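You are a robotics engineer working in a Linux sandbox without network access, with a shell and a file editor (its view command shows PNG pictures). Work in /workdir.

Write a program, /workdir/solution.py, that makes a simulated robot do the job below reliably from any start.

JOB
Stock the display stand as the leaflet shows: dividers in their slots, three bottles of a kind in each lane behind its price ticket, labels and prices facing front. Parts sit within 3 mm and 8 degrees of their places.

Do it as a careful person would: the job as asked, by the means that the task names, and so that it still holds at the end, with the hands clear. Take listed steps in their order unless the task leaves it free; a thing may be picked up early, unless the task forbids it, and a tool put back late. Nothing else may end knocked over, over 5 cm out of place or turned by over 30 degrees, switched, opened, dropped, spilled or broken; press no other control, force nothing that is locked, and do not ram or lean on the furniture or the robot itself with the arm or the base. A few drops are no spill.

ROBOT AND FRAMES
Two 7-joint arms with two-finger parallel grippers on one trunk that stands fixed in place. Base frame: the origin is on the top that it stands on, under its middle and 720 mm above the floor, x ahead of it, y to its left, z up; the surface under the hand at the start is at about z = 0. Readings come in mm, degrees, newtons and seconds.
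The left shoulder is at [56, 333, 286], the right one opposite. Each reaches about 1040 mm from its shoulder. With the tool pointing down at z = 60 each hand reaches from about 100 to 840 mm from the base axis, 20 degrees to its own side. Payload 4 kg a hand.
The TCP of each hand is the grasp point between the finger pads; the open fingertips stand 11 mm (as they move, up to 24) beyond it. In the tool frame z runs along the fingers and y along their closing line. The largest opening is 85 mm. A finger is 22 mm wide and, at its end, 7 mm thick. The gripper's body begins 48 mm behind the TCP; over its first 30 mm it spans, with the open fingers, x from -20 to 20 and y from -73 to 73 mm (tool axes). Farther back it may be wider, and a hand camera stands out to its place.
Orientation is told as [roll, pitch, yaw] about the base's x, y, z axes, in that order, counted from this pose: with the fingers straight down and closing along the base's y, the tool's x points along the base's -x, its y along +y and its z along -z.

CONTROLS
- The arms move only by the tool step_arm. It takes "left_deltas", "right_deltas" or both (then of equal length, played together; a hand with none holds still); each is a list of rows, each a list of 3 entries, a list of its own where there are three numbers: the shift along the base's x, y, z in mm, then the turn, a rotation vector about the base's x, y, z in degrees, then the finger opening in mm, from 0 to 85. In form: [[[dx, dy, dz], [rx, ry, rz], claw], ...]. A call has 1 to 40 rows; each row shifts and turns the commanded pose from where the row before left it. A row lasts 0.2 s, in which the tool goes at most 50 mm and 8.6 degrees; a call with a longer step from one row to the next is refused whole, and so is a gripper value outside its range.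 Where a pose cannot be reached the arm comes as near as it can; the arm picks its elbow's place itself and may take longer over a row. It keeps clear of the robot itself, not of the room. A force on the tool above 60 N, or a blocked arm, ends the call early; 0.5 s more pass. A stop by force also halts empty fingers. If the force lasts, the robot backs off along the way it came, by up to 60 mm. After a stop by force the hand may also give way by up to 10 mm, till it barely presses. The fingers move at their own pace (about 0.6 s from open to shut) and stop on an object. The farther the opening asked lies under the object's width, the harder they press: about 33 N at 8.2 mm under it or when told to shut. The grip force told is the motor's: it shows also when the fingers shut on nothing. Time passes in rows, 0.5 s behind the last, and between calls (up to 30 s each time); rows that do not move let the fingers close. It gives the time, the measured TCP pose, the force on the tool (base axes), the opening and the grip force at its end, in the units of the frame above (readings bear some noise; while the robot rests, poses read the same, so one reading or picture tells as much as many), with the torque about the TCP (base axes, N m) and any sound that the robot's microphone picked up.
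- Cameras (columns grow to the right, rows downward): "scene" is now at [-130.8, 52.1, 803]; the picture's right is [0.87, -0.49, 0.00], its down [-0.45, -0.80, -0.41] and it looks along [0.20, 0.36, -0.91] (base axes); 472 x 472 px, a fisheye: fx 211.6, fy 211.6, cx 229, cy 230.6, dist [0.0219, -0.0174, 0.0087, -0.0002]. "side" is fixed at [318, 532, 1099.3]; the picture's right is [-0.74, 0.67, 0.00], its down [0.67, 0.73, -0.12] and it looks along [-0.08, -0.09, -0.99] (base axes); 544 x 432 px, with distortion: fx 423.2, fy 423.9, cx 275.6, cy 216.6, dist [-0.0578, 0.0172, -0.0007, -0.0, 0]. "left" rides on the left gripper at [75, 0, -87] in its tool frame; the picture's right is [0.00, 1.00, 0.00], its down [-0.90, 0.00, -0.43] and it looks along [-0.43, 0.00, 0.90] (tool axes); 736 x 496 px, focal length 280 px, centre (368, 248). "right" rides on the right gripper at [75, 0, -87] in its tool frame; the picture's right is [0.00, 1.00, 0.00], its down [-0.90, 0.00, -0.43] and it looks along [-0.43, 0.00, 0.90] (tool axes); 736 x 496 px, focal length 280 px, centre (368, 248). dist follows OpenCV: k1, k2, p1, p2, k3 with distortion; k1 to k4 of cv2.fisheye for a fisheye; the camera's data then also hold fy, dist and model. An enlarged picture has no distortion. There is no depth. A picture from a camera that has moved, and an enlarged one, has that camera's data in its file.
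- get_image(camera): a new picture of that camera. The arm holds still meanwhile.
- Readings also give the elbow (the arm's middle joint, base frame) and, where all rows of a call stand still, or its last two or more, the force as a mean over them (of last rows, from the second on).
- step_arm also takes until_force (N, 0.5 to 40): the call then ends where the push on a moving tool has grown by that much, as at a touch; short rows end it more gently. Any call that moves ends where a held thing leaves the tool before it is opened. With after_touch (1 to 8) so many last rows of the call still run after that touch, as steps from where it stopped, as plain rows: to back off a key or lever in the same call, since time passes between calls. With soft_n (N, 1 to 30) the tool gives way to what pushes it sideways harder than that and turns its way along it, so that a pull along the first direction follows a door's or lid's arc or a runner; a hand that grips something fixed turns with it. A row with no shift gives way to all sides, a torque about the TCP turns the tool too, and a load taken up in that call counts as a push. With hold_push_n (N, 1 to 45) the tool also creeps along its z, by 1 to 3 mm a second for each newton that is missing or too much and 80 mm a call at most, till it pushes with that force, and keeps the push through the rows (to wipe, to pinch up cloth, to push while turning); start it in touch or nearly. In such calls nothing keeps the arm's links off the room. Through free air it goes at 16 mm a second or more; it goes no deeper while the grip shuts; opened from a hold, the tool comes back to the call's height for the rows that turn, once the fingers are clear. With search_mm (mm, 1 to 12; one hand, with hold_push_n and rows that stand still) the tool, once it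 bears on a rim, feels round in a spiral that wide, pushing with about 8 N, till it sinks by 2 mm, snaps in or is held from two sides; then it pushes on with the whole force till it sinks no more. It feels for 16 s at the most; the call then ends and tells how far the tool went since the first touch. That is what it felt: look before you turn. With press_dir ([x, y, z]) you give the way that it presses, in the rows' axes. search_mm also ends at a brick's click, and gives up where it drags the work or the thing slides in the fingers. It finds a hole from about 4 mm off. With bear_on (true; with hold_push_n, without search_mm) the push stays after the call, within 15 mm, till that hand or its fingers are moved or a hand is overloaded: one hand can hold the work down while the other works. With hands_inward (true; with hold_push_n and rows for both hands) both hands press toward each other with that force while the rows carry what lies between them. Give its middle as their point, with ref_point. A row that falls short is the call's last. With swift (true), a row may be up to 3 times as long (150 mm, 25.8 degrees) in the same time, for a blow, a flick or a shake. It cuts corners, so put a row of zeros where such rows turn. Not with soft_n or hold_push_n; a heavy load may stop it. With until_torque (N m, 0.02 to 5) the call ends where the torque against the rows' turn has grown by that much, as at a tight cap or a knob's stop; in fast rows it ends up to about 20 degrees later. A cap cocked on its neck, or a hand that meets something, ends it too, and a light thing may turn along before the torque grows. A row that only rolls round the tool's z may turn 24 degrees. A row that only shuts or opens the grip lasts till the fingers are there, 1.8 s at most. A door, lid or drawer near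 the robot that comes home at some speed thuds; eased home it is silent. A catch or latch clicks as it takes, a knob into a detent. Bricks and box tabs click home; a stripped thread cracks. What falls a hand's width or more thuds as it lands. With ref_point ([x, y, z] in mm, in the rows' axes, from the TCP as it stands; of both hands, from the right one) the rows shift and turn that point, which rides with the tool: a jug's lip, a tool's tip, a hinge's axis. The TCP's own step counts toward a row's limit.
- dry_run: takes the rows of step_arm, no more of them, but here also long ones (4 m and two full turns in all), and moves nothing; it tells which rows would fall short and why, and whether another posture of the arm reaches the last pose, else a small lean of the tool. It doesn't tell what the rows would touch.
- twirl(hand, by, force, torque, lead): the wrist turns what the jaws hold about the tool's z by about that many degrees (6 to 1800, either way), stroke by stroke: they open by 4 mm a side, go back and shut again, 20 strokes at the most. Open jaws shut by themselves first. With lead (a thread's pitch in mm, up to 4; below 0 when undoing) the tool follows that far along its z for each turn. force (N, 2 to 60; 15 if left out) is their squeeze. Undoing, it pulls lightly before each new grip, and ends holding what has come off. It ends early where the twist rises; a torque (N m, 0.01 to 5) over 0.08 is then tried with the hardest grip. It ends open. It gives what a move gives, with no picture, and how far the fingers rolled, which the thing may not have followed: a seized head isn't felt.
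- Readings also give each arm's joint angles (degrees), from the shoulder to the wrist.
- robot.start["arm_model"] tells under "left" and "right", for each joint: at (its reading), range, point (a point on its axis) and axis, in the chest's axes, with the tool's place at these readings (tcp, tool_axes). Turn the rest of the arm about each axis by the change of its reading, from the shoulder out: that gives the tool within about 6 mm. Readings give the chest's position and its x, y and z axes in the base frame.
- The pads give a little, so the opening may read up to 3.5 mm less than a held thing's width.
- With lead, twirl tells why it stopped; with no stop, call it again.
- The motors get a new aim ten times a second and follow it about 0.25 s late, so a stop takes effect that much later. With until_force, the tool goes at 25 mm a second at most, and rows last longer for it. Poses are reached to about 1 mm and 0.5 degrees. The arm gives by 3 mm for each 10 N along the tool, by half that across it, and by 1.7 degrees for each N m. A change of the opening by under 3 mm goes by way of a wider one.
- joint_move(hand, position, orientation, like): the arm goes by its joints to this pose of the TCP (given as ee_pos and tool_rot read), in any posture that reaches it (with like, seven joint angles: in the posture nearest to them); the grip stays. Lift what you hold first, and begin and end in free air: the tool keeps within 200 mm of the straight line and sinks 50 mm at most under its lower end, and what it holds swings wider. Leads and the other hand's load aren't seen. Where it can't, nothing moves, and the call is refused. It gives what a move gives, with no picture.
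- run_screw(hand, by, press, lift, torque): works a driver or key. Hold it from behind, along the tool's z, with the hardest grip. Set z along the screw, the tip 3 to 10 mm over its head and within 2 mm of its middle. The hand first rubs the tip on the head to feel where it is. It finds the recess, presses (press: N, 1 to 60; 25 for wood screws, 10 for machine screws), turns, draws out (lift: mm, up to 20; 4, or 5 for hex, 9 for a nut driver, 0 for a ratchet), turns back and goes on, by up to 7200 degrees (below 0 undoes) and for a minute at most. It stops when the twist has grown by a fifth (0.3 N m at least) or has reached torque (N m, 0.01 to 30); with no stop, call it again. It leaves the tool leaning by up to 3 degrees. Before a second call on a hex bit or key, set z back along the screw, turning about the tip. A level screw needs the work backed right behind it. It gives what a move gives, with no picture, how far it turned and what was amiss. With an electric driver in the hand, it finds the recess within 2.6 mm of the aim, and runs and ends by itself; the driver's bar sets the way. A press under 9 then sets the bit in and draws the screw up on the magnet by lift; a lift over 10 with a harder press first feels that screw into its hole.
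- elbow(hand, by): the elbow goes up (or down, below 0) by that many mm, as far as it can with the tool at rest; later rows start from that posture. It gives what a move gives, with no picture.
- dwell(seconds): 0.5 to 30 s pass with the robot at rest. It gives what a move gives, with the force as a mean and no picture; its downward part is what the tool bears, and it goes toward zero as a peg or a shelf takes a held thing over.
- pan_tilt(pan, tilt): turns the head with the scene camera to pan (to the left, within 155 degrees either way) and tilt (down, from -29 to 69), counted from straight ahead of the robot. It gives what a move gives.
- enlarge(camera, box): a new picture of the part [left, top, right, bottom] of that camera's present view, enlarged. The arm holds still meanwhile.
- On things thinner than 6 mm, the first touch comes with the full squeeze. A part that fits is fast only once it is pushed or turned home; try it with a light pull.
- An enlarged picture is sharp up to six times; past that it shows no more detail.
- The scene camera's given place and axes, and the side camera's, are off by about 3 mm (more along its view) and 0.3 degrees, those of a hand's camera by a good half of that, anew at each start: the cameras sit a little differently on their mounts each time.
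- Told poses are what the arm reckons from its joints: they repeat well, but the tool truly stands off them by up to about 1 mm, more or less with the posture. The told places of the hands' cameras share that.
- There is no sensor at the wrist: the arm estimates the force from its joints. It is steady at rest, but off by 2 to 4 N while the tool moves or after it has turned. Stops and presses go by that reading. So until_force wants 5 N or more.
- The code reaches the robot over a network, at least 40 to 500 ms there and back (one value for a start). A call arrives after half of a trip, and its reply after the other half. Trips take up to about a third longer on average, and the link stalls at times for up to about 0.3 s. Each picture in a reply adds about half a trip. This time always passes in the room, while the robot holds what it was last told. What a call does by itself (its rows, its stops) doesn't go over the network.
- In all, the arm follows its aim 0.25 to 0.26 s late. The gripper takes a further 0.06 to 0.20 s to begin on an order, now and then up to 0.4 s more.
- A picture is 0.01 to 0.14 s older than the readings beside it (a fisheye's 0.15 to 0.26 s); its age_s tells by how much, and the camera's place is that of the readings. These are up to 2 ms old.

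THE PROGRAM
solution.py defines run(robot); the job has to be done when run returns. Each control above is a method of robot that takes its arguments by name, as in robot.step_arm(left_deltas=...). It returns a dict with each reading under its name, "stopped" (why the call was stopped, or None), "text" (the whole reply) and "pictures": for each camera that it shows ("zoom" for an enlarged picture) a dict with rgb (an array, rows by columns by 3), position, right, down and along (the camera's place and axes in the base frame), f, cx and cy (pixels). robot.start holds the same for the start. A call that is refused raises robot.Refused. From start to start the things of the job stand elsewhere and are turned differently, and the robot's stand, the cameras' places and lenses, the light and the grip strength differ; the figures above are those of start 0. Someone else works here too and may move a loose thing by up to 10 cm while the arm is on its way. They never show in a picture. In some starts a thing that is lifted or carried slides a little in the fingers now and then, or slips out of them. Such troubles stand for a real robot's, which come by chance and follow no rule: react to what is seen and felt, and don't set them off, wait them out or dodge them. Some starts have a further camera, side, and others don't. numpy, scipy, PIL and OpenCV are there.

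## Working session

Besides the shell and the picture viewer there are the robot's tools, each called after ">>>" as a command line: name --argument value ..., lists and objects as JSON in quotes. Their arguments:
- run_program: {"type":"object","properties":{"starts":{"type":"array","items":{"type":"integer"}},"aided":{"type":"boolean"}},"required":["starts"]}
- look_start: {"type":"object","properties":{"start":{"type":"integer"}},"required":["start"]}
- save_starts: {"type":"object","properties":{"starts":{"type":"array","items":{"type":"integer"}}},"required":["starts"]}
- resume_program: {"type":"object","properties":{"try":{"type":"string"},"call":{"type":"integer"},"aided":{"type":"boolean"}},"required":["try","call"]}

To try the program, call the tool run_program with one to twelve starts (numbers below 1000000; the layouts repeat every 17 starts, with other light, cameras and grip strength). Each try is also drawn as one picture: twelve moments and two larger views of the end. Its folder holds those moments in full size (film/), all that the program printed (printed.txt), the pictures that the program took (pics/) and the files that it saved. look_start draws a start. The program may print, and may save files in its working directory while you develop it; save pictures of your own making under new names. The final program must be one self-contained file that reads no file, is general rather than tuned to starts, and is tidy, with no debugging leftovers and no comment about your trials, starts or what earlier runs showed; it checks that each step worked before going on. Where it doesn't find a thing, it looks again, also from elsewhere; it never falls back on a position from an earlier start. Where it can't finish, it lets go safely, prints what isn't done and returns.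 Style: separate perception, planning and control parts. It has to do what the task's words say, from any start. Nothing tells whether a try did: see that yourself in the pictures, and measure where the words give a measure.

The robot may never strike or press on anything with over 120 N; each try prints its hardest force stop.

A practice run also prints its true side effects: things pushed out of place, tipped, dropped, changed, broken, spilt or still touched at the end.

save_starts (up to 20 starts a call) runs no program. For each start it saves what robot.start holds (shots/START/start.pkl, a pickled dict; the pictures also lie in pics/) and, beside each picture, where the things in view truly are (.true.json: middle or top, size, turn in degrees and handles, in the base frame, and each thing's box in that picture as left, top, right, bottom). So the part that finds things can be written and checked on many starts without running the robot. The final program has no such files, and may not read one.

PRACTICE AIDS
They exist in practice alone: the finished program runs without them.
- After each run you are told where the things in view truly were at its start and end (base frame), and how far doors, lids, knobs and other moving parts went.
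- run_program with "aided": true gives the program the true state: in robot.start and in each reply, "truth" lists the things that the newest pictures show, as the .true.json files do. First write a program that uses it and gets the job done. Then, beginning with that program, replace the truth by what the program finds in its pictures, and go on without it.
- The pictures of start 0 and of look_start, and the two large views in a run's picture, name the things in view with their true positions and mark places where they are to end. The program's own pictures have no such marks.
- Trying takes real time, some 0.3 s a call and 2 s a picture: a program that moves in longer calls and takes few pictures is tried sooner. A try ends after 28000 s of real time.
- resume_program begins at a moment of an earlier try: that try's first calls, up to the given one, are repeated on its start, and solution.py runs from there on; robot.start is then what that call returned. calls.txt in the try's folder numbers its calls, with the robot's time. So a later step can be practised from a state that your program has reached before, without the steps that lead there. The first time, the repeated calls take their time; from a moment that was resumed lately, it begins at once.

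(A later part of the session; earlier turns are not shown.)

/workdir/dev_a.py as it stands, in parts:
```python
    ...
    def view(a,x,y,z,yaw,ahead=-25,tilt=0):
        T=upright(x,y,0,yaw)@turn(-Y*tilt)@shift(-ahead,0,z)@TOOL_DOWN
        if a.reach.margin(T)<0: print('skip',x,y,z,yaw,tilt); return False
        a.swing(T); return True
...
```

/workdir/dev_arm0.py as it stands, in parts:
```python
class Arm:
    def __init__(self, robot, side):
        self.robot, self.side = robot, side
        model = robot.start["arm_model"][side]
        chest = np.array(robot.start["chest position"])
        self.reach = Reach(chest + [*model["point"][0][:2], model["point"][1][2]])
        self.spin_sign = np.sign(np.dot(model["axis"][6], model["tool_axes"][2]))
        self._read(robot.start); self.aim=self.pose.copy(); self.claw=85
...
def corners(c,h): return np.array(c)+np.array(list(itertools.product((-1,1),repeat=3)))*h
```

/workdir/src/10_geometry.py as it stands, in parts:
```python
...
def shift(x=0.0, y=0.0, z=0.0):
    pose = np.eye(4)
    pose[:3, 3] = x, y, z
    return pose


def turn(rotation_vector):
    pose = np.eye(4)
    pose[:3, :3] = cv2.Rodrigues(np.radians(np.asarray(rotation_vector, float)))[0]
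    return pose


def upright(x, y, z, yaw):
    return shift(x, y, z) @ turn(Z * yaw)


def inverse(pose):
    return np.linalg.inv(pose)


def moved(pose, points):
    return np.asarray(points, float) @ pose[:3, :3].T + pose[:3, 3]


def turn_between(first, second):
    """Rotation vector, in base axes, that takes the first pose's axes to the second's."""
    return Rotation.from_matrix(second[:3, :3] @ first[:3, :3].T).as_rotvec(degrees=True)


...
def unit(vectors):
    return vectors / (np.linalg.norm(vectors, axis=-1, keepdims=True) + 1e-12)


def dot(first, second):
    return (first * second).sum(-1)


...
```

```bash
cd /workdir; cat > src/12_solids.py <<'E'
class Prism:
    """A convex solid: an anticlockwise outline in the xy plane of a pose, drawn out along its z."""

    def __init__(self, outline, low, high, pose=np.eye(4)):
        self.outline, self.low, self.high, self.pose = np.array(outline, float), low, high, pose
        sides = np.roll(self.outline, -1, axis=0) - self.outline
        normals = unit(np.column_stack([sides[:, 1], -sides[:, 0], np.zeros(len(sides))]))
        self.normals = np.vstack([normals, Z, -Z]) @ pose[:3, :3].T
        self.offsets = np.r_[dot(normals[:, :2], self.outline), high, -low] + self.normals @ pose[:3, 3]
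        self.ends = [moved(pose, np.column_stack([self.outline, np.full(len(sides), z)])) for z in (low, high)]
        self.corners = np.vstack(self.ends)
        self.middle = self.corners.mean(0)
        self.radius = np.linalg.norm(self.corners - self.middle, axis=1).max()

    def at(self, pose):
        return Prism(self.outline, self.low, self.high, pose @ self.pose)

    def distance(self, points):
        """A lower bound of the distance to the solid; below 0 inside it."""
        return (points @ self.normals.T - self.offsets).max(-1)

    def hides(self, eye, points, margin=0.0):
        """Whether the solid, grown by a margin, stands between the eye and each point."""
        room = self.offsets + margin - self.normals @ eye
        rate = (points - eye) @ self.normals.T + 1e-9
        enter = np.where(rate < 0, room / rate, 0).max(-1)
        leave = np.where(rate > 0, room / rate, 1).min(-1)
        return np.maximum(enter, 0) < np.minimum(leave, 1)

    def edge_points(self, spacing):
        """Points along all edges, and the edges' directions there."""
        lines = list(zip(*self.ends))
        for end in self.ends:
            lines += zip(end, np.roll(end, -1, axis=0))
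        return points_along(lines, spacing)


def points_along(lines, spacing):
    points, directions = [], []
    for start, stop in np.asarray(lines, float):
        count = int(np.linalg.norm(stop - start) / spacing + 1.37)
        points.append(start + np.outer((np.arange(count) + 0.5) / count, stop - start))
        directions.append(np.tile(unit(stop - start), (count, 1)))
    return np.vstack(points), np.vstack(directions)


def block(xs, ys, zs):
    return Prism([(xs[0], ys[0]), (xs[1], ys[0]), (xs[1], ys[1]), (xs[0], ys[1])], *zs)


def cylinder(radius, low, high):
    angles = np.linspace(0, 2 * np.pi, 20, endpoint=False)
    return Prism(radius * np.column_stack([np.cos(angles), np.sin(angles)]), low, high)


def along_x(outline_yz, xs):
    return Prism(outline_yz, *xs, turn(unit(X + Y + Z) * 120))


def along_y(outline_xz, ys):
    return Prism(outline_xz, -ys[1], -ys[0], turn(X * 90))


def bevelled(start, stop, low, high, bevel, at_start=True, at_stop=True):
    """The outline of a rectangle whose upper corners are cut off by a bevel (width, depth)."""
    width, depth = bevel
    last = [(stop, high - depth), (stop - width, high)] if at_stop else [(stop, high)]
    first = [(start + width, high), (start, high - depth)] if at_start else [(start, high)]
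    return [(start, low), (stop, low)] + last + first


def hidden(solids, eye, points, margin=0.0):
    result = np.zeros(len(points), bool)
    for solid in solids:
        result |= solid.hides(eye, points, margin)
    return result


class Shape:
    """A rigid thing made of prisms, with the edges that a camera can see of it."""

    def __init__(self, solids, spacing=3.0, lowest_edge=-np.inf):
        self.solids = solids
        self.corners = np.vstack([solid.corners for solid in solids])
        edges = []
        for solid in solids:
            points, directions = solid.edge_points(spacing)
            free = points[:, 2] > lowest_edge
            for other in solids:
                free &= (other is solid) | (other.distance(points) > 0.2)
            edges.append(np.hstack([points, directions])[free])
        self._edges = np.vstack(edges)

    def edges(self, eye):
        """Rows of point and direction for the edges in sight of an eye, all in the thing's frame."""
        return self._edges[~hidden(self.solids, eye, self._edges[:, :3], -0.03)]

    def at(self, pose):
        return [solid.at(pose) for solid in self.solids]


E
cat > src/20_view.py <<'E'
# ======================================================================================
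# Perception: finding the things in pictures and measuring their poses
# ======================================================================================

class View:
    """A picture from a hand camera, with the camera's pose and the hand that stands in its way."""

    def __init__(self, picture, tool, opening, mount=np.eye(4)):
        self.rgb = picture["rgb"].astype(np.float32)
        self.size = np.array(self.rgb.shape[1::-1])
        self.focal, self.centre = picture["f"], np.array([picture["cx"], picture["cy"]]) - 0.5
        self.told = shift(*picture["position"])
        self.told[:3, :3] = np.column_stack([picture["right"], picture["down"], picture["along"]])
        self.tool, self.opening = tool, opening
        self.hand = [solid.at(tool) for solid in gripper_solids(opening)]
        self.remount(mount)

    def remount(self, mount):
        """Corrects the told camera pose by the camera's offset on its mount, given in tool axes."""
        self.pose = self.tool @ mount @ inverse(self.tool) @ self.told
        self.eye = self.pose[:3, 3]

    def project(self, points):
        local = (points - self.eye) @ self.pose[:3, :3]
        return self.centre + self.focal * local[..., :2] / np.maximum(local[..., 2:], 1.0)

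    def colours_at(self, pixels):
        flat = pixels.reshape(-1, pixels.shape[-2], 2).astype(np.float32)
        colours = cv2.remap(self.rgb, flat, None, cv2.INTER_CUBIC, borderMode=cv2.BORDER_REPLICATE)
        return colours.reshape(*pixels.shape[:-1], 3)

    def colours(self, points):
        return self.colours_at(self.project(points))

    def shows(self, points, others=(), border=3):
        pixels = self.project(points)
        shown = ((pixels > border) & (pixels < self.size - 1 - border)).all(-1)
        shown[shown] = ~hidden([*self.hand, *others], self.eye, points[shown], 1.5)
        return shown


class EdgeMatch:
    """The edges of a shape at a supposed pose, each paired with an edge near it in one picture."""

    STEP = 0.5

    def __init__(self, view, shape, pose, others, window):
        edges = shape.edges(moved(inverse(pose), view.eye))
        edges = edges[view.shows(moved(pose, edges[:, :3]), others)]
        self.view, self.points = view, edges[:, :3]
        pixels = view.project(moved(pose, self.points))
        tangents = unit(view.project(moved(pose, self.points + 0.1 * edges[:, 3:])) - pixels)
        self.normals = tangents @ [[0, 1], [-1, 0]]
        self.pixel_mm = np.linalg.norm(moved(pose, self.points) - view.eye, axis=1) / view.focal
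        self.targets, self.weights = pixels, np.zeros(len(pixels))
        if len(pixels):
            self._search(pixels, tangents, np.maximum(window / self.pixel_mm, 1.6))

    def _search(self, pixels, tangents, window):
        steps = int(window.max() / self.STEP) + 3
        offsets = np.arange(-steps, steps + 1) * self.STEP
        lines = pixels[:, None] + offsets[:, None] * self.normals[:, None]
        profile = np.mean([self.view.colours_at(lines + k * tangents[:, None]) for k in (-1.5, -0.5, 0.5, 1.5)], 0)
        slope = np.linalg.norm(profile[:, 2:] - profile[:, :-2], axis=-1)
        before, here, after, offsets = slope[:, :-2], slope[:, 1:-1], slope[:, 2:], offsets[2:-2]
        nearness = np.clip(1 - (offsets / window[:, None]) ** 2, 0, None)
        merit = ((here >= before) & (here > after)) * np.sqrt(here) * nearness
        best = np.arange(len(pixels)), merit.argmax(1)
        peak = 0.5 * (after - before)[best] / np.maximum((2 * here - before - after)[best], 1e-6)
        self.targets = pixels + (offsets[best[1]] + np.clip(peak, -1, 1) * self.STEP)[:, None] * self.normals
        self.weights = (merit[best] > 0) * np.clip((here[best] - 3) / 8, 0, 1)

    def misses(self, pose):
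        """How far each edge of the shape at this pose lies from its partner, in pixels."""
        return dot(self.view.project(moved(pose, self.points)) - self.targets, self.normals)


E
cat > src/14_gripper.py <<'E'
def fingertip(opening):
    """How far the fingertips stand beyond the TCP: the fingers swing forward as they shut."""
    return np.sqrt(57.5**2 - (opening / 2 - 5.7) ** 2) - 33.1


def gripper_solids(opening):
    """The palm, finger links and fingers in the tool frame."""
    half, tip = opening / 2, fingertip(opening)
    knuckle = -63.5 - 24 * opening / 85
    finger = [(half, tip), (half, tip - 38), (half + 14, tip - 38), (half + 7.5, tip - 16), (half + 7.5, tip)]
    links = np.float32([(half + 3, tip - 38), (half + 16, tip - 38), (half + 31, tip - 48), (half + 2, tip - 48),
                        (8, -75), (62 + opening / 14, knuckle + 3), (62 + opening / 14, knuckle - 6), (30, -92)])
    side = [along_x(finger, (-11, 11)), along_x(cv2.convexHull(links)[:, 0], (-18, 18))]
    return [block((-31, 31), (-42, 42), (-92, -64))] + side + [solid.at(turn(Z * 180)) for solid in side]


E
cat > devlib.py <<'E'
import glob,pickle,json,sys,os,time
for _f in sorted(glob.glob('/workdir/src/*.py')): exec(compile(open(_f).read(),_f,'exec'))
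def draw(view,items,sc=1,gain=1.0,col=(0,0,255),hand=False):
    im=np.clip(view.rgb[...,::-1]*gain,0,255).astype(np.uint8)
    im=cv2.resize(im,None,fx=sc,fy=sc,interpolation=cv2.INTER_CUBIC)
    pts=[]
    for shape,pose in items:
        e=shape.edges(moved(inverse(pose),view.eye)); p=moved(pose,e[:,:3]); pts.append(p[view.shows(p)])
    if hand: pts+=[s.edge_points(1)[0] for s in view.hand]
    for p in pts:
        for u in (view.project(p)+.5)*sc-.5:
            if abs(u).max()<5000: cv2.circle(im,tuple(np.round(u*16).astype(int).tolist()),10,col,-1,cv2.LINE_AA,4)
    return im
def sheet(ims,cols,name='v/a.png',sc=1):
    h=max(i.shape[0] for i in ims);w=max(i.shape[1] for i in ims)
    W=np.zeros((h*((len(ims)+cols-1)//cols),w*cols,3),np.uint8)
    for j,i in enumerate(ims): W[(j//cols)*h:(j//cols)*h+i.shape[0],(j%cols)*w:(j%cols)*w+i.shape[1]]=i
    if sc!=1: W=cv2.resize(W,None,fx=sc,fy=sc,interpolation=cv2.INTER_AREA)
    cv2.imwrite('/workdir/'+name,W)
np.set_printoptions(suppress=True,linewidth=200,precision=2)
E
cat > t3.py <<'E'
exec(open('devlib.py').read())
log=pickle.load(open('runs/004_start9/log.pkl','rb'))
G=dict(hw=116,hd=102,floor=14,top=74,wall=99,rail=33,rb=90,rf0=-92,rf1=-83,slot=2.5,bw=1.2,bd=2,ch=24,c0=-98,c1=-94.8,c2=-92.01,cw=1.2,cd=2,cw2=.6,pocket=31,pw=1.2,ph=24.01,rb1=99.01)
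def stand(g):
    s=[block((-g['hw'],g['hw']),(-g['hd'],g['hd']),(0,g['floor'])),block((-g['hw'],g['hw']),(g['wall'],g['hd']),(g['floor'],g['top']))]
    xs=[-g['hw']]+[x+k*g['slot'] for x in(-102,-34,34,102) for k in(-1,1)]+[g['hw']]
    for i in range(5):
        o=bevelled(xs[2*i],xs[2*i+1],g['floor'],g['rail'],(g['bw'],g['bd']),i>0,i<4)
        s+=[along_y(o,(g['rb'],g['wall'])),along_y(o,(g['rf0'],g['rf1']))]
    s.append(along_x(bevelled(-g['hd'],g['c0'],g['floor'],g['ch'],(g['cw'],g['cd']),False,True),(-g['hw'],g['hw'])))
    s.append(along_x(bevelled(g['c1'],g['rf0'],g['floor'],g['ch'],(g['cw2'],g['cd']),True,True),(-g['hw'],g['hw'])))
    xs=[-g['hw']]+[x+k*g['pocket'] for x in(-68,0,68) for k in(-1,1)]+[g['hw']]
    for i in range(4): s.append(along_y(bevelled(xs[2*i],xs[2*i+1],g['floor'],g['ph'],(g['pw'],g['cd']),i>0,i<3),(g['c0'],g['c1'])))
    return Shape(s,2.0,0.5)
L=[l for l in log if l['tag'] in('stand','front','back')]
V=[View(l['pic'],l['tool'],85) for l in L]
free=['hw','hd','floor','top','wall','rail','rb','rf0','rf1','slot','bw','bd','ch','c0','c1','cw','cd','cw2','pocket','pw','ph']
n=len(V)
def poses(p):
    T=upright(306+p[0],13+p[1],p[2],-90+p[3])
    out=[]
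    for i,(l,v) in enumerate(zip(L,V)):
        m=p[4:10] if l['side']=='right' else p[10:16]
        q=p[16+6*i:22+6*i]
        E=shift(*(m[:3]+q[:3]))@turn(m[3:]+q[3:])
        out.append(v.told@inverse(E)@inverse(v.told)@T)
    return out
sig=np.r_[5,5,.01,2,[2,2,3,.2,.2,.2]*2,[.4,.4,.4,.05,.05,.05]*n]
p=np.zeros(len(sig))
for it,win in enumerate([5,4,3,2,1.5,1.2,1,1,1,.8,.8,.6,.6,.5,.5,.5]):
    sh=stand(G); P=poses(p)
    M=[EdgeMatch(v,sh,T,(),win) for v,T in zip(V,P)]
    res=lambda P:np.concatenate([m.misses(T) for m,T in zip(M,P)])
    r=res(P); w=np.concatenate([m.weights for m in M]); w=w/(1+(r/max(.5,win*.7))**2)
    J=[(res(poses(p+1e-3*e))-r)/1e-3 for e in np.eye(len(p))]
    fr=[k for k in free if k!='top'] if it>2 else []
    from scipy.spatial import cKDTree
    tr=cKDTree(sh._edges[:,:3]); idx=[tr.query(m.points)[1] for m in M]
    for k in fr:
        s2=stand({**G,k:G[k]+1e-4}); assert len(s2._edges)==len(sh._edges)
        for m,i in zip(M,idx): m.points=s2._edges[i,:3]
        J.append((res(P)-r)/1e-4)
    J=np.array(J).T; s=np.r_[sig,[1]*len(fr)]; s[2]=1
    d=np.linalg.solve(J.T@(J*w[:,None])+np.diag(1/s**2),-J.T@(w*r)-np.r_[p,[0]*len(fr)]/s**2)
    p+=d[:len(p)]
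    for k,x in zip(fr,d[len(p):]): G[k]+=x
    print(win,round(np.sqrt((w*r*r).sum()/w.sum()),3),round(w.mean(),2),end='; ')
print({k:round(float(G[k]),2) for k in free}); print(p[:4],p[4:10],p[10:16]); print(p[16:].reshape(-1,6))
P=poses(p); sh=stand(G)
k=[i for i,l in enumerate(L) if l['tag']=='front'][:4]
sheet([draw(V[i],[(sh,P[i])],1.3,1.3)[100:560] for i in k],2)
E
python3 t3.py
```

```text
5 2.414 0.66; 4 1.752 0.7; 3 1.195 0.74; 2 0.802 0.73; 1.5 0.563 0.74; 1.2 0.45 0.73; 1 0.385 0.72; 1 0.366 0.74; 1 0.352 0.76; 0.8 0.309 0.72; 0.8 0.305 0.73; 0.6 0.284 0.71; 0.6 0.28 0.72; 0.5 0.273 0.73; 0.5 0.269 0.73; 0.5 0.266 0.74; {'hw': 115.81, 'hd': 101.44, 'floor': 13.54, 'top': 74.0, 'wall': 98.73, 'rail': 32.35, 'rb': 89.3, 'rf0': -91.78, 'rf1': -82.78, 'slot': 2.38, 'bw': 1.49, 'bd': 1.62, 'ch': 23.52, 'c0': -97.89, 'c1': -94.03, 'cw': 1.09, 'cd': 2.7, 'cw2': -0.16, 'pocket': 31.2, 'pw': 1.12, 'ph': 22.66}
[ 0.05 -0.26 -0.53  0.29] [ 0.3   0.56 -3.12 -0.1   0.13 -0.08] [ 0.89 -1.69  5.52  0.13 -0.16 -0.25]
[[-0.   -0.04  0.63 -0.03  0.05 -0.01]
 [ 0.06 -0.14 -0.81  0.1   0.01  0.02]
 [-0.36 -0.04 -0.4   0.08 -0.05 -0.04]
 [-0.24  0.48 -0.45 -0.01 -0.08 -0.05]
 [ 0.2   0.64 -0.14 -0.04 -0.02 -0.01]
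 [ 0.9  -0.05 -0.73 -0.02  0.04  0.1 ]
 [-0.3  -0.73  1.57 -0.15  0.01 -0.09]
 [-0.02  0.6  -0.36  0.02  0.   -0.09]
 [-0.26  0.3  -0.36  0.12  0.01  0.02]
 [ 0.35 -0.01  0.14 -0.01  0.03  0.02]
 [-0.02 -0.24  0.69  0.   -0.02  0.06]
 [-0.65  0.33 -0.25 -0.06 -0.05 -0.02]
 [-0.31 -1.14  0.83  0.03 -0.   -0.01]
 [-0.11 -0.19 -0.33  0.03  0.01  0.07]
 [ 0.35  0.04 -0.38 -0.03  0.04  0.07]
 [ 0.49  0.3   0.31 -0.03  0.02 -0.02]
 [-0.07 -0.09 -0.04  0.01  0.   -0.01]
 [-1.21  0.58  0.51 -0.09  0.   -0.01]
 [-0.82 -0.5  -0.24 -0.02 -0.03 -0.04]
 [ 0.14 -0.75 -0.37  0.06 -0.04 -0.01]
 [ 1.09 -0.18 -0.33  0.04  0.01  0.03]
 [ 0.83  0.78  0.52  0.02  0.06  0.02]]
```

View /workdir/v/a.png

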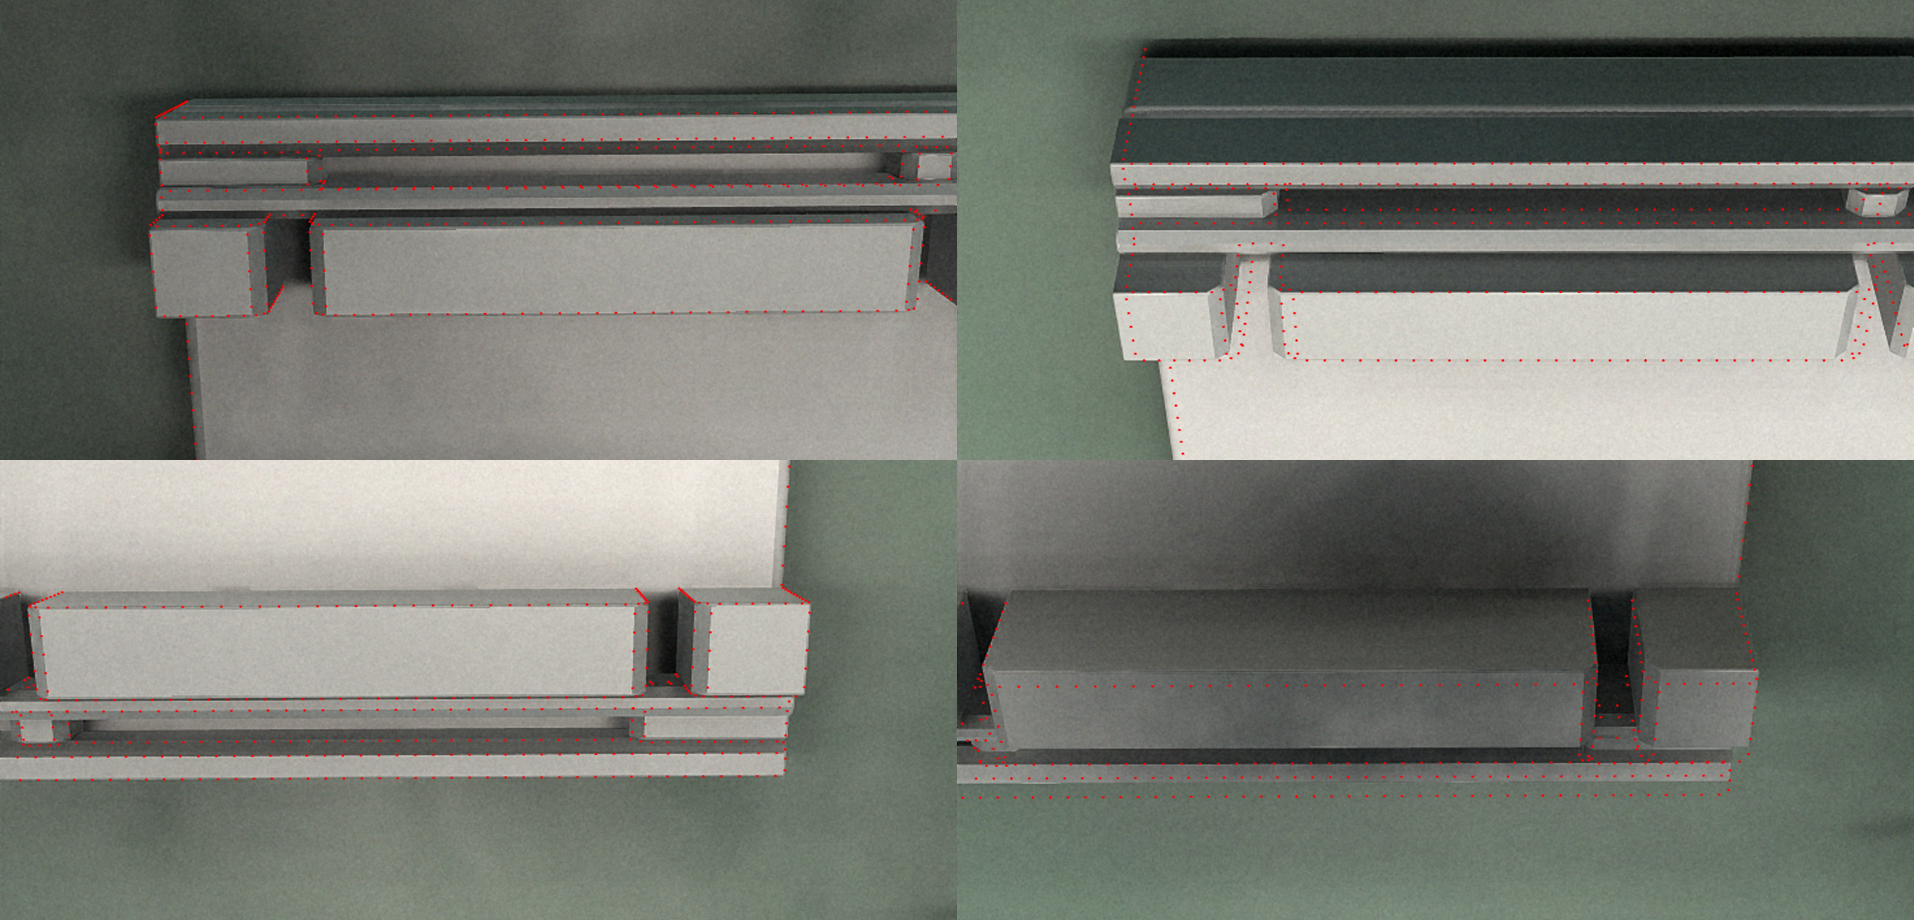

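```bash
cd /workdir; python3 - <<'E'
s=open('src/20_view.py').read()
s=s[:s.index('class EdgeMatch')]
s+='''class EdgeMatch:
    """The edges of a shape at a supposed pose, and the contrast across each of them in one picture."""

    STEP = 0.5

    def __init__(self, view, shape, pose, others, window, most=1500):
        edges = shape.edges(moved(inverse(pose), view.eye))
        edges = edges[view.shows(moved(pose, edges[:, :3]), others)]
        edges = edges[np.linspace(0, len(edges) - 1, min(len(edges), most)).astype(int)]
        self.view, self.points, self.count = view, edges[:, :3], len(edges)
        self.scale = view.focal / np.linalg.norm(moved(pose, self.points) - view.eye, axis=1)
        self.pixels = view.project(moved(pose, self.points))
        tangents = view.project(moved(pose, self.points + 0.1 * edges[:, 3:])) - self.pixels
        self.lengths = np.minimum(np.linalg.norm(tangents, axis=1) / (0.1 * self.scale), 1)
        self.normals = unit(tangents) @ [[0, 1], [-1, 0]]
        self.steps = int(max(window * self.scale.max(initial=0), 2) / self.STEP) + 2
        self.contrast = np.zeros((self.count, 2 * self.steps + 1))
        if self.count:
            offsets = np.arange(-self.steps - 1, self.steps + 2) * self.STEP
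            lines = self.pixels[:, None] + offsets[:, None] * self.normals[:, None]
            colours = np.mean([view.colours_at(lines + k * unit(tangents)[:, None]) for k in range(-2, 3)], axis=0)
            self.contrast = np.linalg.norm(colours[:, 2:] - colours[:, :-2], axis=-1)

    def offsets(self, pose):
        """How many pixels each edge moves across itself when the shape takes another pose."""
        return dot(self.view.project(moved(pose, self.points)) - self.pixels, self.normals)

    def appeal(self, blur):
        """How much like an edge the picture is at each step across each edge, widened by blur mm."""
        excess = np.maximum(self.contrast - 2, 0)
        appeal = self.lengths[:, None] * excess / (excess + 15)
        width = blur * self.scale.mean() / self.STEP
        appeal = ndimage.maximum_filter1d(appeal, 2 * int(width / 2) + 1, axis=1)
        return ndimage.gaussian_filter1d(appeal, width / 2 + 0.01, axis=1)

    def nearest(self, window):
        """The offset of the likeliest picture edge within window mm of each edge, and its weight."""
        before, here, after = self.contrast[:, :-2], self.contrast[:, 1:-1], self.contrast[:, 2:]
        offsets = np.arange(1 - self.steps, self.steps) * self.STEP
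        nearness = np.maximum(1 - (offsets / np.maximum(window * self.scale, 1.6)[:, None]) ** 2, 0)
        merit = ((here >= before) & (here > after)) * np.sqrt(here) * nearness
        best = np.arange(self.count), merit.argmax(1)
        peak = 0.5 * (after - before)[best] / np.maximum((2 * here - before - after)[best], 1e-6)
        weights = (merit[best] > 0) * np.clip((here[best] - 3) / 8, 0, 1) * self.lengths
        return offsets[best[1]] + np.clip(peak, -1, 1) * self.STEP, weights


class EdgeFit:
    """Fits the numbers that place a shape, so that its edges lie on those of some pictures.

    place(numbers) gives the shape's pose for each view; spread is how far each number may be from 0.
    """

    def __init__(self, shape, views, place, spread, others=()):
        self.shape, self.views, self.place, self.others = shape, views, place, others
        self.spread = np.array(spread, float)
        self.numbers = np.zeros(len(spread))
        self.support, self.count = 0.0, 0

    def _match(self, window, most=1500):
        """The matches, and how many pixels their edges move for each unit of each number."""
        matches = [EdgeMatch(view, self.shape, pose, self.others, window, most)
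                   for view, pose in zip(self.views, self.place(self.numbers))]
        nudged = [self.place(self.numbers + nudge) for nudge in 0.001 * np.eye(len(self.numbers))]
        rates = [np.array([match.offsets(poses[i]) for poses in nudged]).T / 0.001 for i, match in enumerate(matches)]
        return matches, rates

    def search(self, window, tries=1500):
        """Tries many numbers at once, and narrows in on those that put the most edges on contrast."""
        matches = [pair for pair in zip(*self._match(window, 400)) if pair[0].count]
        if not matches:
            return self
        random = np.random.default_rng(0)
        millimetres = np.vstack([rates / match.scale[:, None] for match, rates in matches])
        stiffness = millimetres.T @ millimetres / len(millimetres)
        trials = random.normal(size=(tries, len(self.spread))) * self.spread
        for blur in np.geomspace(window / 8, 0.12, 7):
            scores = -0.002 * (((self.numbers + trials) / self.spread) ** 2).sum(1) * len(millimetres)
            for match, rates in matches:
                steps = np.clip(np.rint(trials @ rates.T / match.STEP).astype(int) + match.steps, 0, 2 * match.steps)
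                scores += match.appeal(blur)[np.arange(match.count), steps].sum(1)
            best = trials[np.argsort(-scores)[:30]]
            scatter = np.linalg.inv(stiffness / (0.7 * blur) ** 2 + np.diag(4 / self.spread**2))
            trials = np.vstack([best, best.repeat(20, 0) + random.multivariate_normal(0 * self.spread, scatter, 600)])
        self.numbers = self.numbers + best[0]
        return self

    def refine(self, windows=(1.0, 0.6, 0.5)):
        """Least squares on the nearest edges. Afterwards support is the share of edges that were met."""
        for window in windows:
            matches, rates = self._match(window)
            rates = np.vstack(rates)
            misses, weights = np.hstack([match.nearest(window) for match in matches])
            slack = np.maximum(0.35 * window * np.hstack([match.scale for match in matches]), 0.6)
            step = np.zeros(len(self.numbers))
            for _ in range(4):
                trust = 0.5 * weights / (1 + ((misses - rates @ step) / slack) ** 2) ** 2
                certainty = rates.T @ (rates * trust[:, None]) + np.diag(self.spread**-2)
                step = np.linalg.solve(certainty, rates.T @ (trust * misses) - self.numbers / self.spread**2)
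            self.numbers = self.numbers + step
        self.count = sum(match.lengths.sum() for match in matches)
        self.support = weights[abs(misses - rates @ step) < 1.5 * slack].sum() / max(self.count, 10)
        self.doubt = np.sqrt(np.diag(np.linalg.inv(certainty)))
        return self

    @property
    def pose(self):
        return self.place(self.numbers)[0]


def nudge(numbers):
    return shift(*numbers[:3]) @ turn(numbers[3:])


def fit_pose(shape, views, guess, spread, window, others=()):
    """Fits a pose near a guess; spread holds three shifts and three turns in the thing's own axes."""
    def place(numbers):
        return [guess @ nudge(numbers)] * len(views)
    return EdgeFit(shape, views, place, spread, others).search(window).refine()


'''
open('src/20_view.py','w').write(s)
t=open('t3.py').read()
t=t[:t.index('def poses')]
t=t.replace("rail=33","rail=32").replace("ch=24,","ch=23,").replace("ph=24.01","ph=22").replace("bw=1.2,bd=2","bw=1.5,bd=1.5").replace("cw=1.2,cd=2,cw2=.6","cw=1.5,cd=1.5,cw2=1.5").replace("True,True),(-g","True,False),(-g").replace("slot=2.5","slot=2.3")
t+='''
from scipy.spatial import cKDTree
T0=upright(306,13,0,-89.7)
sh=stand(G); t0=time.time()
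F=[fit_pose(sh,[v],T0,[2.5,2.5,3,.3,.3,.4],10) for v in V]; print(time.time()-t0,np.array([f.support for f in F]))
P=[f.pose for f in F]
for it,win in enumerate([1,.8,.8,.6,.6,.5,.5,.4,.4,.4]):
    sh=stand(G)
    M=[EdgeMatch(v,sh,T,(),win) for v,T in zip(V,P)]
    r,w=np.hstack([m.nearest(win) for m in M]); w=w/(1+(r/max(.7,win*1.5))**2)
    from scipy.linalg import block_diag
    J=list(block_diag(*[np.array([m.offsets(T@nudge(1e-3*e))/1e-3 for e in np.eye(6)]) for m,T in zip(M,P)]))
    fr=[k for k in free if k not in('top','hw')]
    tr=cKDTree(sh._edges[:,:3]); idx=[tr.query(m.points)[1] for m in M]
    for k in fr:
        s2=stand({**G,k:G[k]+1e-5}); assert len(s2._edges)==len(sh._edges)
        for m,i in zip(M,idx): m.points=s2._edges[i,:3]
        J.append(np.hstack([m.offsets(T) for m,T in zip(M,P)])/1e-5)
    J=np.array(J).T
    d=np.linalg.solve(J.T@(J*w[:,None])+np.eye(J.shape[1]),J.T@(w*r))
    P=[T@nudge(d[6*i:6*i+6]) for i,T in enumerate(P)]
    for k,x in zip(fr,d[6*n:]): G[k]+=x
    print(win,round(np.sqrt((w*r*r).sum()/w.sum()),3),round(w.mean(),2),end='; ')
print({k:round(float(G[k]),2) for k in free})
for l,v,T in zip(L,V,P):
    E=inverse(v.told)@T0@inverse(T)@v.told; print(l['side'],l['tag'],E[:3,3],turn_between(np.eye(4),E))
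sh=stand(G)
k=[i for i,l in enumerate(L) if l['tag']=='front'][:4]
sheet([draw(V[i],[(sh,P[i])],1.3,1.3)[100:560] for i in k],2)
'''
open('t3.py','w').write(t)
E
python3 t3.py
```

```text
1.5099270343780518 [0.91 0.92 0.93 0.88 0.93 0.86 0.91 0.91 0.92 0.86 0.81 0.92 0.89 0.9  0.96 0.91 0.83 0.93 0.94 0.93 0.9  0.92]
1 0.43 0.82; 0.8 0.321 0.83; 0.8 0.305 0.83; 0.6 0.275 0.81; 0.6 0.272 0.81; 0.5 0.255 0.79; 0.5 0.254 0.79; 0.4 0.246 0.78; 0.4 0.246 0.78; 0.4 0.245 0.79; {'hw': 116.0, 'hd': 101.51, 'floor': 13.22, 'top': 74.0, 'wall': 98.73, 'rail': 32.22, 'rb': 89.4, 'rf0': -91.7, 'rf1': -82.76, 'slot': 2.38, 'bw': 1.51, 'bd': 1.56, 'ch': 23.1, 'c0': -97.5, 'c1': -94.35, 'cw': 1.54, 'cd': 1.36, 'cw2': 1.18, 'pocket': 30.71, 'pw': 1.56, 'ph': 22.98}
right stand [ 0.7   0.42 -4.19] [-0.15  0.16 -0.03]
right stand [ 0.15  0.73 -4.45] [ 0.06  0.21 -0.05]
right stand [-0.46  1.26 -3.99] [ 0.12  0.13 -0.12]
right stand [ 0.12  1.69 -4.01] [-0.03 -0.01 -0.16]
right stand [ 1.12  1.96 -3.68] [-0.08 -0.02 -0.15]
right stand [ 1.38  0.9  -4.4 ] [-0.11  0.18  0.03]
right stand [ 1.    2.12 -3.34] [-0.08  0.15 -0.11]
right stand [ 0.38  2.06 -3.93] [ 0.03  0.07 -0.22]
right stand [ 0.05  1.56 -4.14] [ 0.13  0.13 -0.03]
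right front [ 0.04 -0.25 -7.4 ] [-0.69  0.49  0.03]
right front [ 1.59  0.3  -7.04] [-0.49  0.29  0.07]
right front [ 0.18  3.05 -6.41] [ 0.15 -0.23 -0.19]
right front [-0.69  2.8  -2.99] [ 0.34  0.21 -0.15]
right back [ 0.64  4.51 -2.52] [ 1.05  0.11 -0.06]
right back [-0.03  2.24 -3.73] [0.18 0.36 0.09]
right back [ 1.12  0.71 -3.07] [-0.28  0.06 -0.2 ]
right back [2.83 2.29 0.38] [ 0.55 -0.36 -0.26]
left stand [-0.54 -1.26  5.43] [-0.04 -0.08 -0.24]
left stand [ 0.59 -2.08  4.78] [ 0.05 -0.27 -0.32]
left stand [ 1.67 -1.78  4.73] [ 0.23 -0.34 -0.32]
left stand [ 1.93 -1.26  4.76] [ 0.25 -0.19 -0.24]
left stand [ 1.19 -0.15  5.57] [ 0.29 -0.03 -0.2 ]
```

View /workdir/v/a.png

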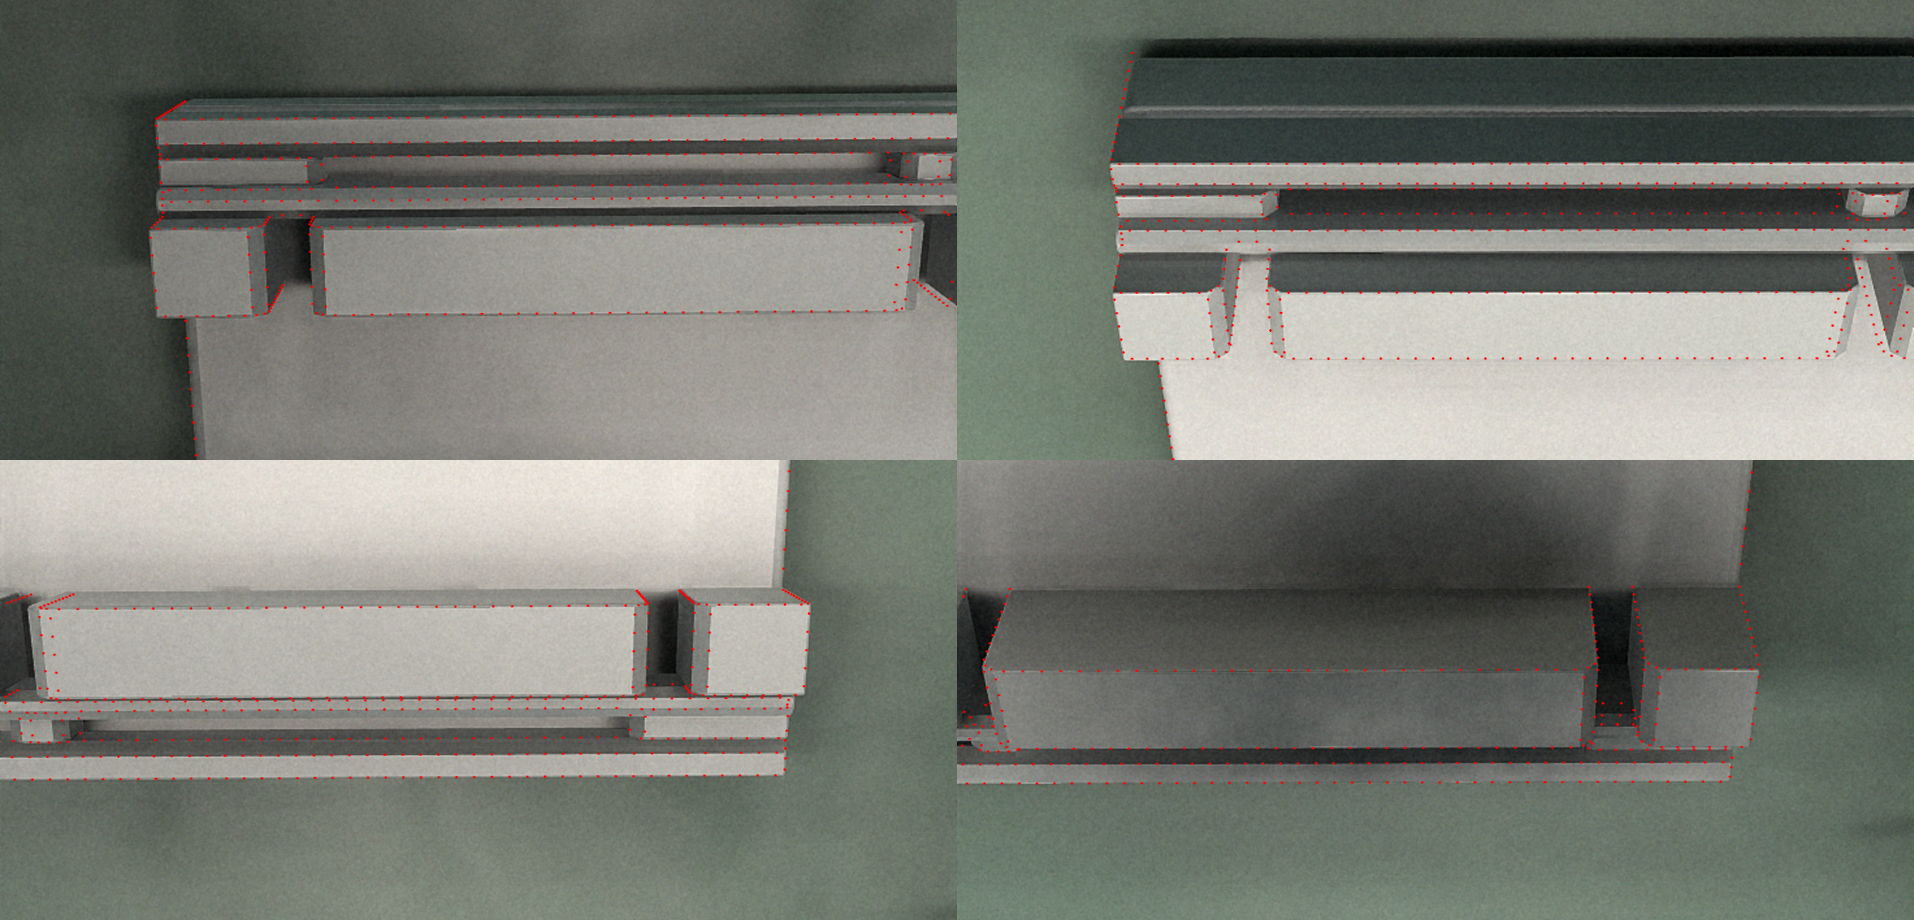

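```bash
cd /workdir; python3 - <<'E'
t=open('t3.py').read()
t=t.replace("F=[fit_pose(sh,[v],T0,[2.5,2.5,3,.3,.3,.4],10) for v in V]","""MM={'right':nudge([.4,1.3,-4.1,0,.1,-.1]),'left':nudge([.9,-1.2,5.1,.15,-.2,-.26])}
for l,v in zip(L,V):
    C=inverse(v.tool)@v.told; v.remount(C@MM[l['side']]@inverse(C))
F=[fit_pose(sh,[v],T0,[.8,.8,.5,.1,.1,.15],4) for v in V]""").replace("E=inverse(v.told)@T0@inverse(T)@v.told","E=inverse(T0)@T")
t=t.replace("along_x(bevelled(g['c1'],g['rf0'],g['floor'],g['ch'],(g['cw2'],g['cd']),True,False)","along_x([(g['c1'],g['floor']),(g['rf0'],g['floor']),(g['rf0'],g['h2']),(g['c1']+g['cw2'],g['h2']),(g['c1'],g['h2']-g['cd'])]").replace("G=dict(","G=dict(h2=23,hb=101.5,").replace("free=[","free=['h2',").replace("hd=102","hd=101.5").replace("wall=99","wall=98.7").replace("rb=90","rb=89.4").replace("c0=-98,c1=-94.8","c0=-97.5,c1=-94.5").replace("rf0=-92","rf0=-91.7").replace("ph=22","ph=23")
open('t3.py','w').write(t)
E
python3 t3.py; cat > t4.py <<'E'
exec(open('devlib.py').read())
log=pickle.load(open('runs/004_start9/log.pkl','rb'))
ims=[draw(View(l['pic'],l['tool'],int(l['tag'][4:])),[],gain=2.5,hand=True) for l in log if l['tag'] in('claw42','claw0')]
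r=[l for l in log if l['tag']=='rack']
ims+=[l['pic']['rgb'][...,::-1] for l in (r[0],r[1],r[4])]+[l['pic']['rgb'][...,::-1] for l in log if l['tag']=='tickets'][1:2]
sheet(ims,2)
E
python3 t4.py
```

```text
1.3967370986938477 [0.96 0.93 0.96 0.95 0.97 0.87 0.95 0.92 0.95 0.91 0.81 0.93 0.93 0.92 0.97 0.86 0.82 0.98 0.95 0.97 0.95 0.97]
1 0.407 0.83; 0.8 0.304 0.83; 0.8 0.296 0.83; 0.6 0.271 0.81; 0.6 0.269 0.81; 0.5 0.254 0.79; 0.5 0.253 0.79; 0.4 0.245 0.79; 0.4 0.244 0.79; 0.4 0.243 0.79; {'h2': 23.04, 'hw': 116.0, 'hd': 101.48, 'floor': 13.24, 'top': 74.0, 'wall': 98.71, 'rail': 32.23, 'rb': 89.36, 'rf0': -91.74, 'rf1': -82.83, 'slot': 2.38, 'bw': 1.5, 'bd': 1.49, 'ch': 23.32, 'c0': -97.51, 'c1': -94.4, 'cw': 1.51, 'cd': 1.41, 'cw2': 1.24, 'pocket': 30.76, 'pw': 1.54, 'ph': 23.09}
right stand [0.73 0.05 0.16] [-0.16 -0.08  0.03]
right stand [ 1.03  0.2  -0.04] [-0.08 -0.11 -0.  ]
right stand [0.9  0.34 0.19] [-0.07 -0.09 -0.03]
right stand [ 0.93  0.6  -0.15] [ 0.05 -0.12 -0.01]
right stand [ 1.03  0.63 -0.01] [-0.07 -0.13  0.01]
right stand [ 1.57 -0.03 -0.2 ] [-0.1  -0.15  0.03]
right stand [ 1.46  0.89 -0.43] [ 0.03 -0.08 -0.05]
right stand [ 0.33  0.54 -0.41] [-0.01 -0.11 -0.05]
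right stand [0.43 0.14 0.12] [-0.07 -0.13  0.02]
right front [0.72 0.08 0.24] [-0.09  0.08 -0.01]
right front [ 1.58 -0.12 -0.22] [-0.04 -0.07  0.09]
right front [1.   0.88 1.77] [ 0.98  0.15 -0.01]
right front [0.94 0.95 0.04] [-0.19  0.06 -0.13]
right back [ 0.34  0.68 -0.41] [ 0.35 -0.16 -0.01]
right back [ 0.81 -0.05 -0.81] [ 0.16 -0.3  -0.07]
right back [ 1.02  0.42 -0.05] [-0.13 -0.05 -0.01]
right back [-0.06  0.47  3.11] [-0.64 -0.32  0.08]
left stand [-0.8  -1.02  0.15] [-0.2  -0.12 -0.04]
left stand [-0.72 -0.4  -0.03] [-0.14 -0.04 -0.02]
left stand [-0.96 -0.52 -0.06] [-0.16 -0.    0.01]
left stand [-1.11 -0.65 -0.24] [-0.08  0.01  0.01]
left stand [-0.99 -0.8   0.05] [-0.21 -0.03 -0.02]
```

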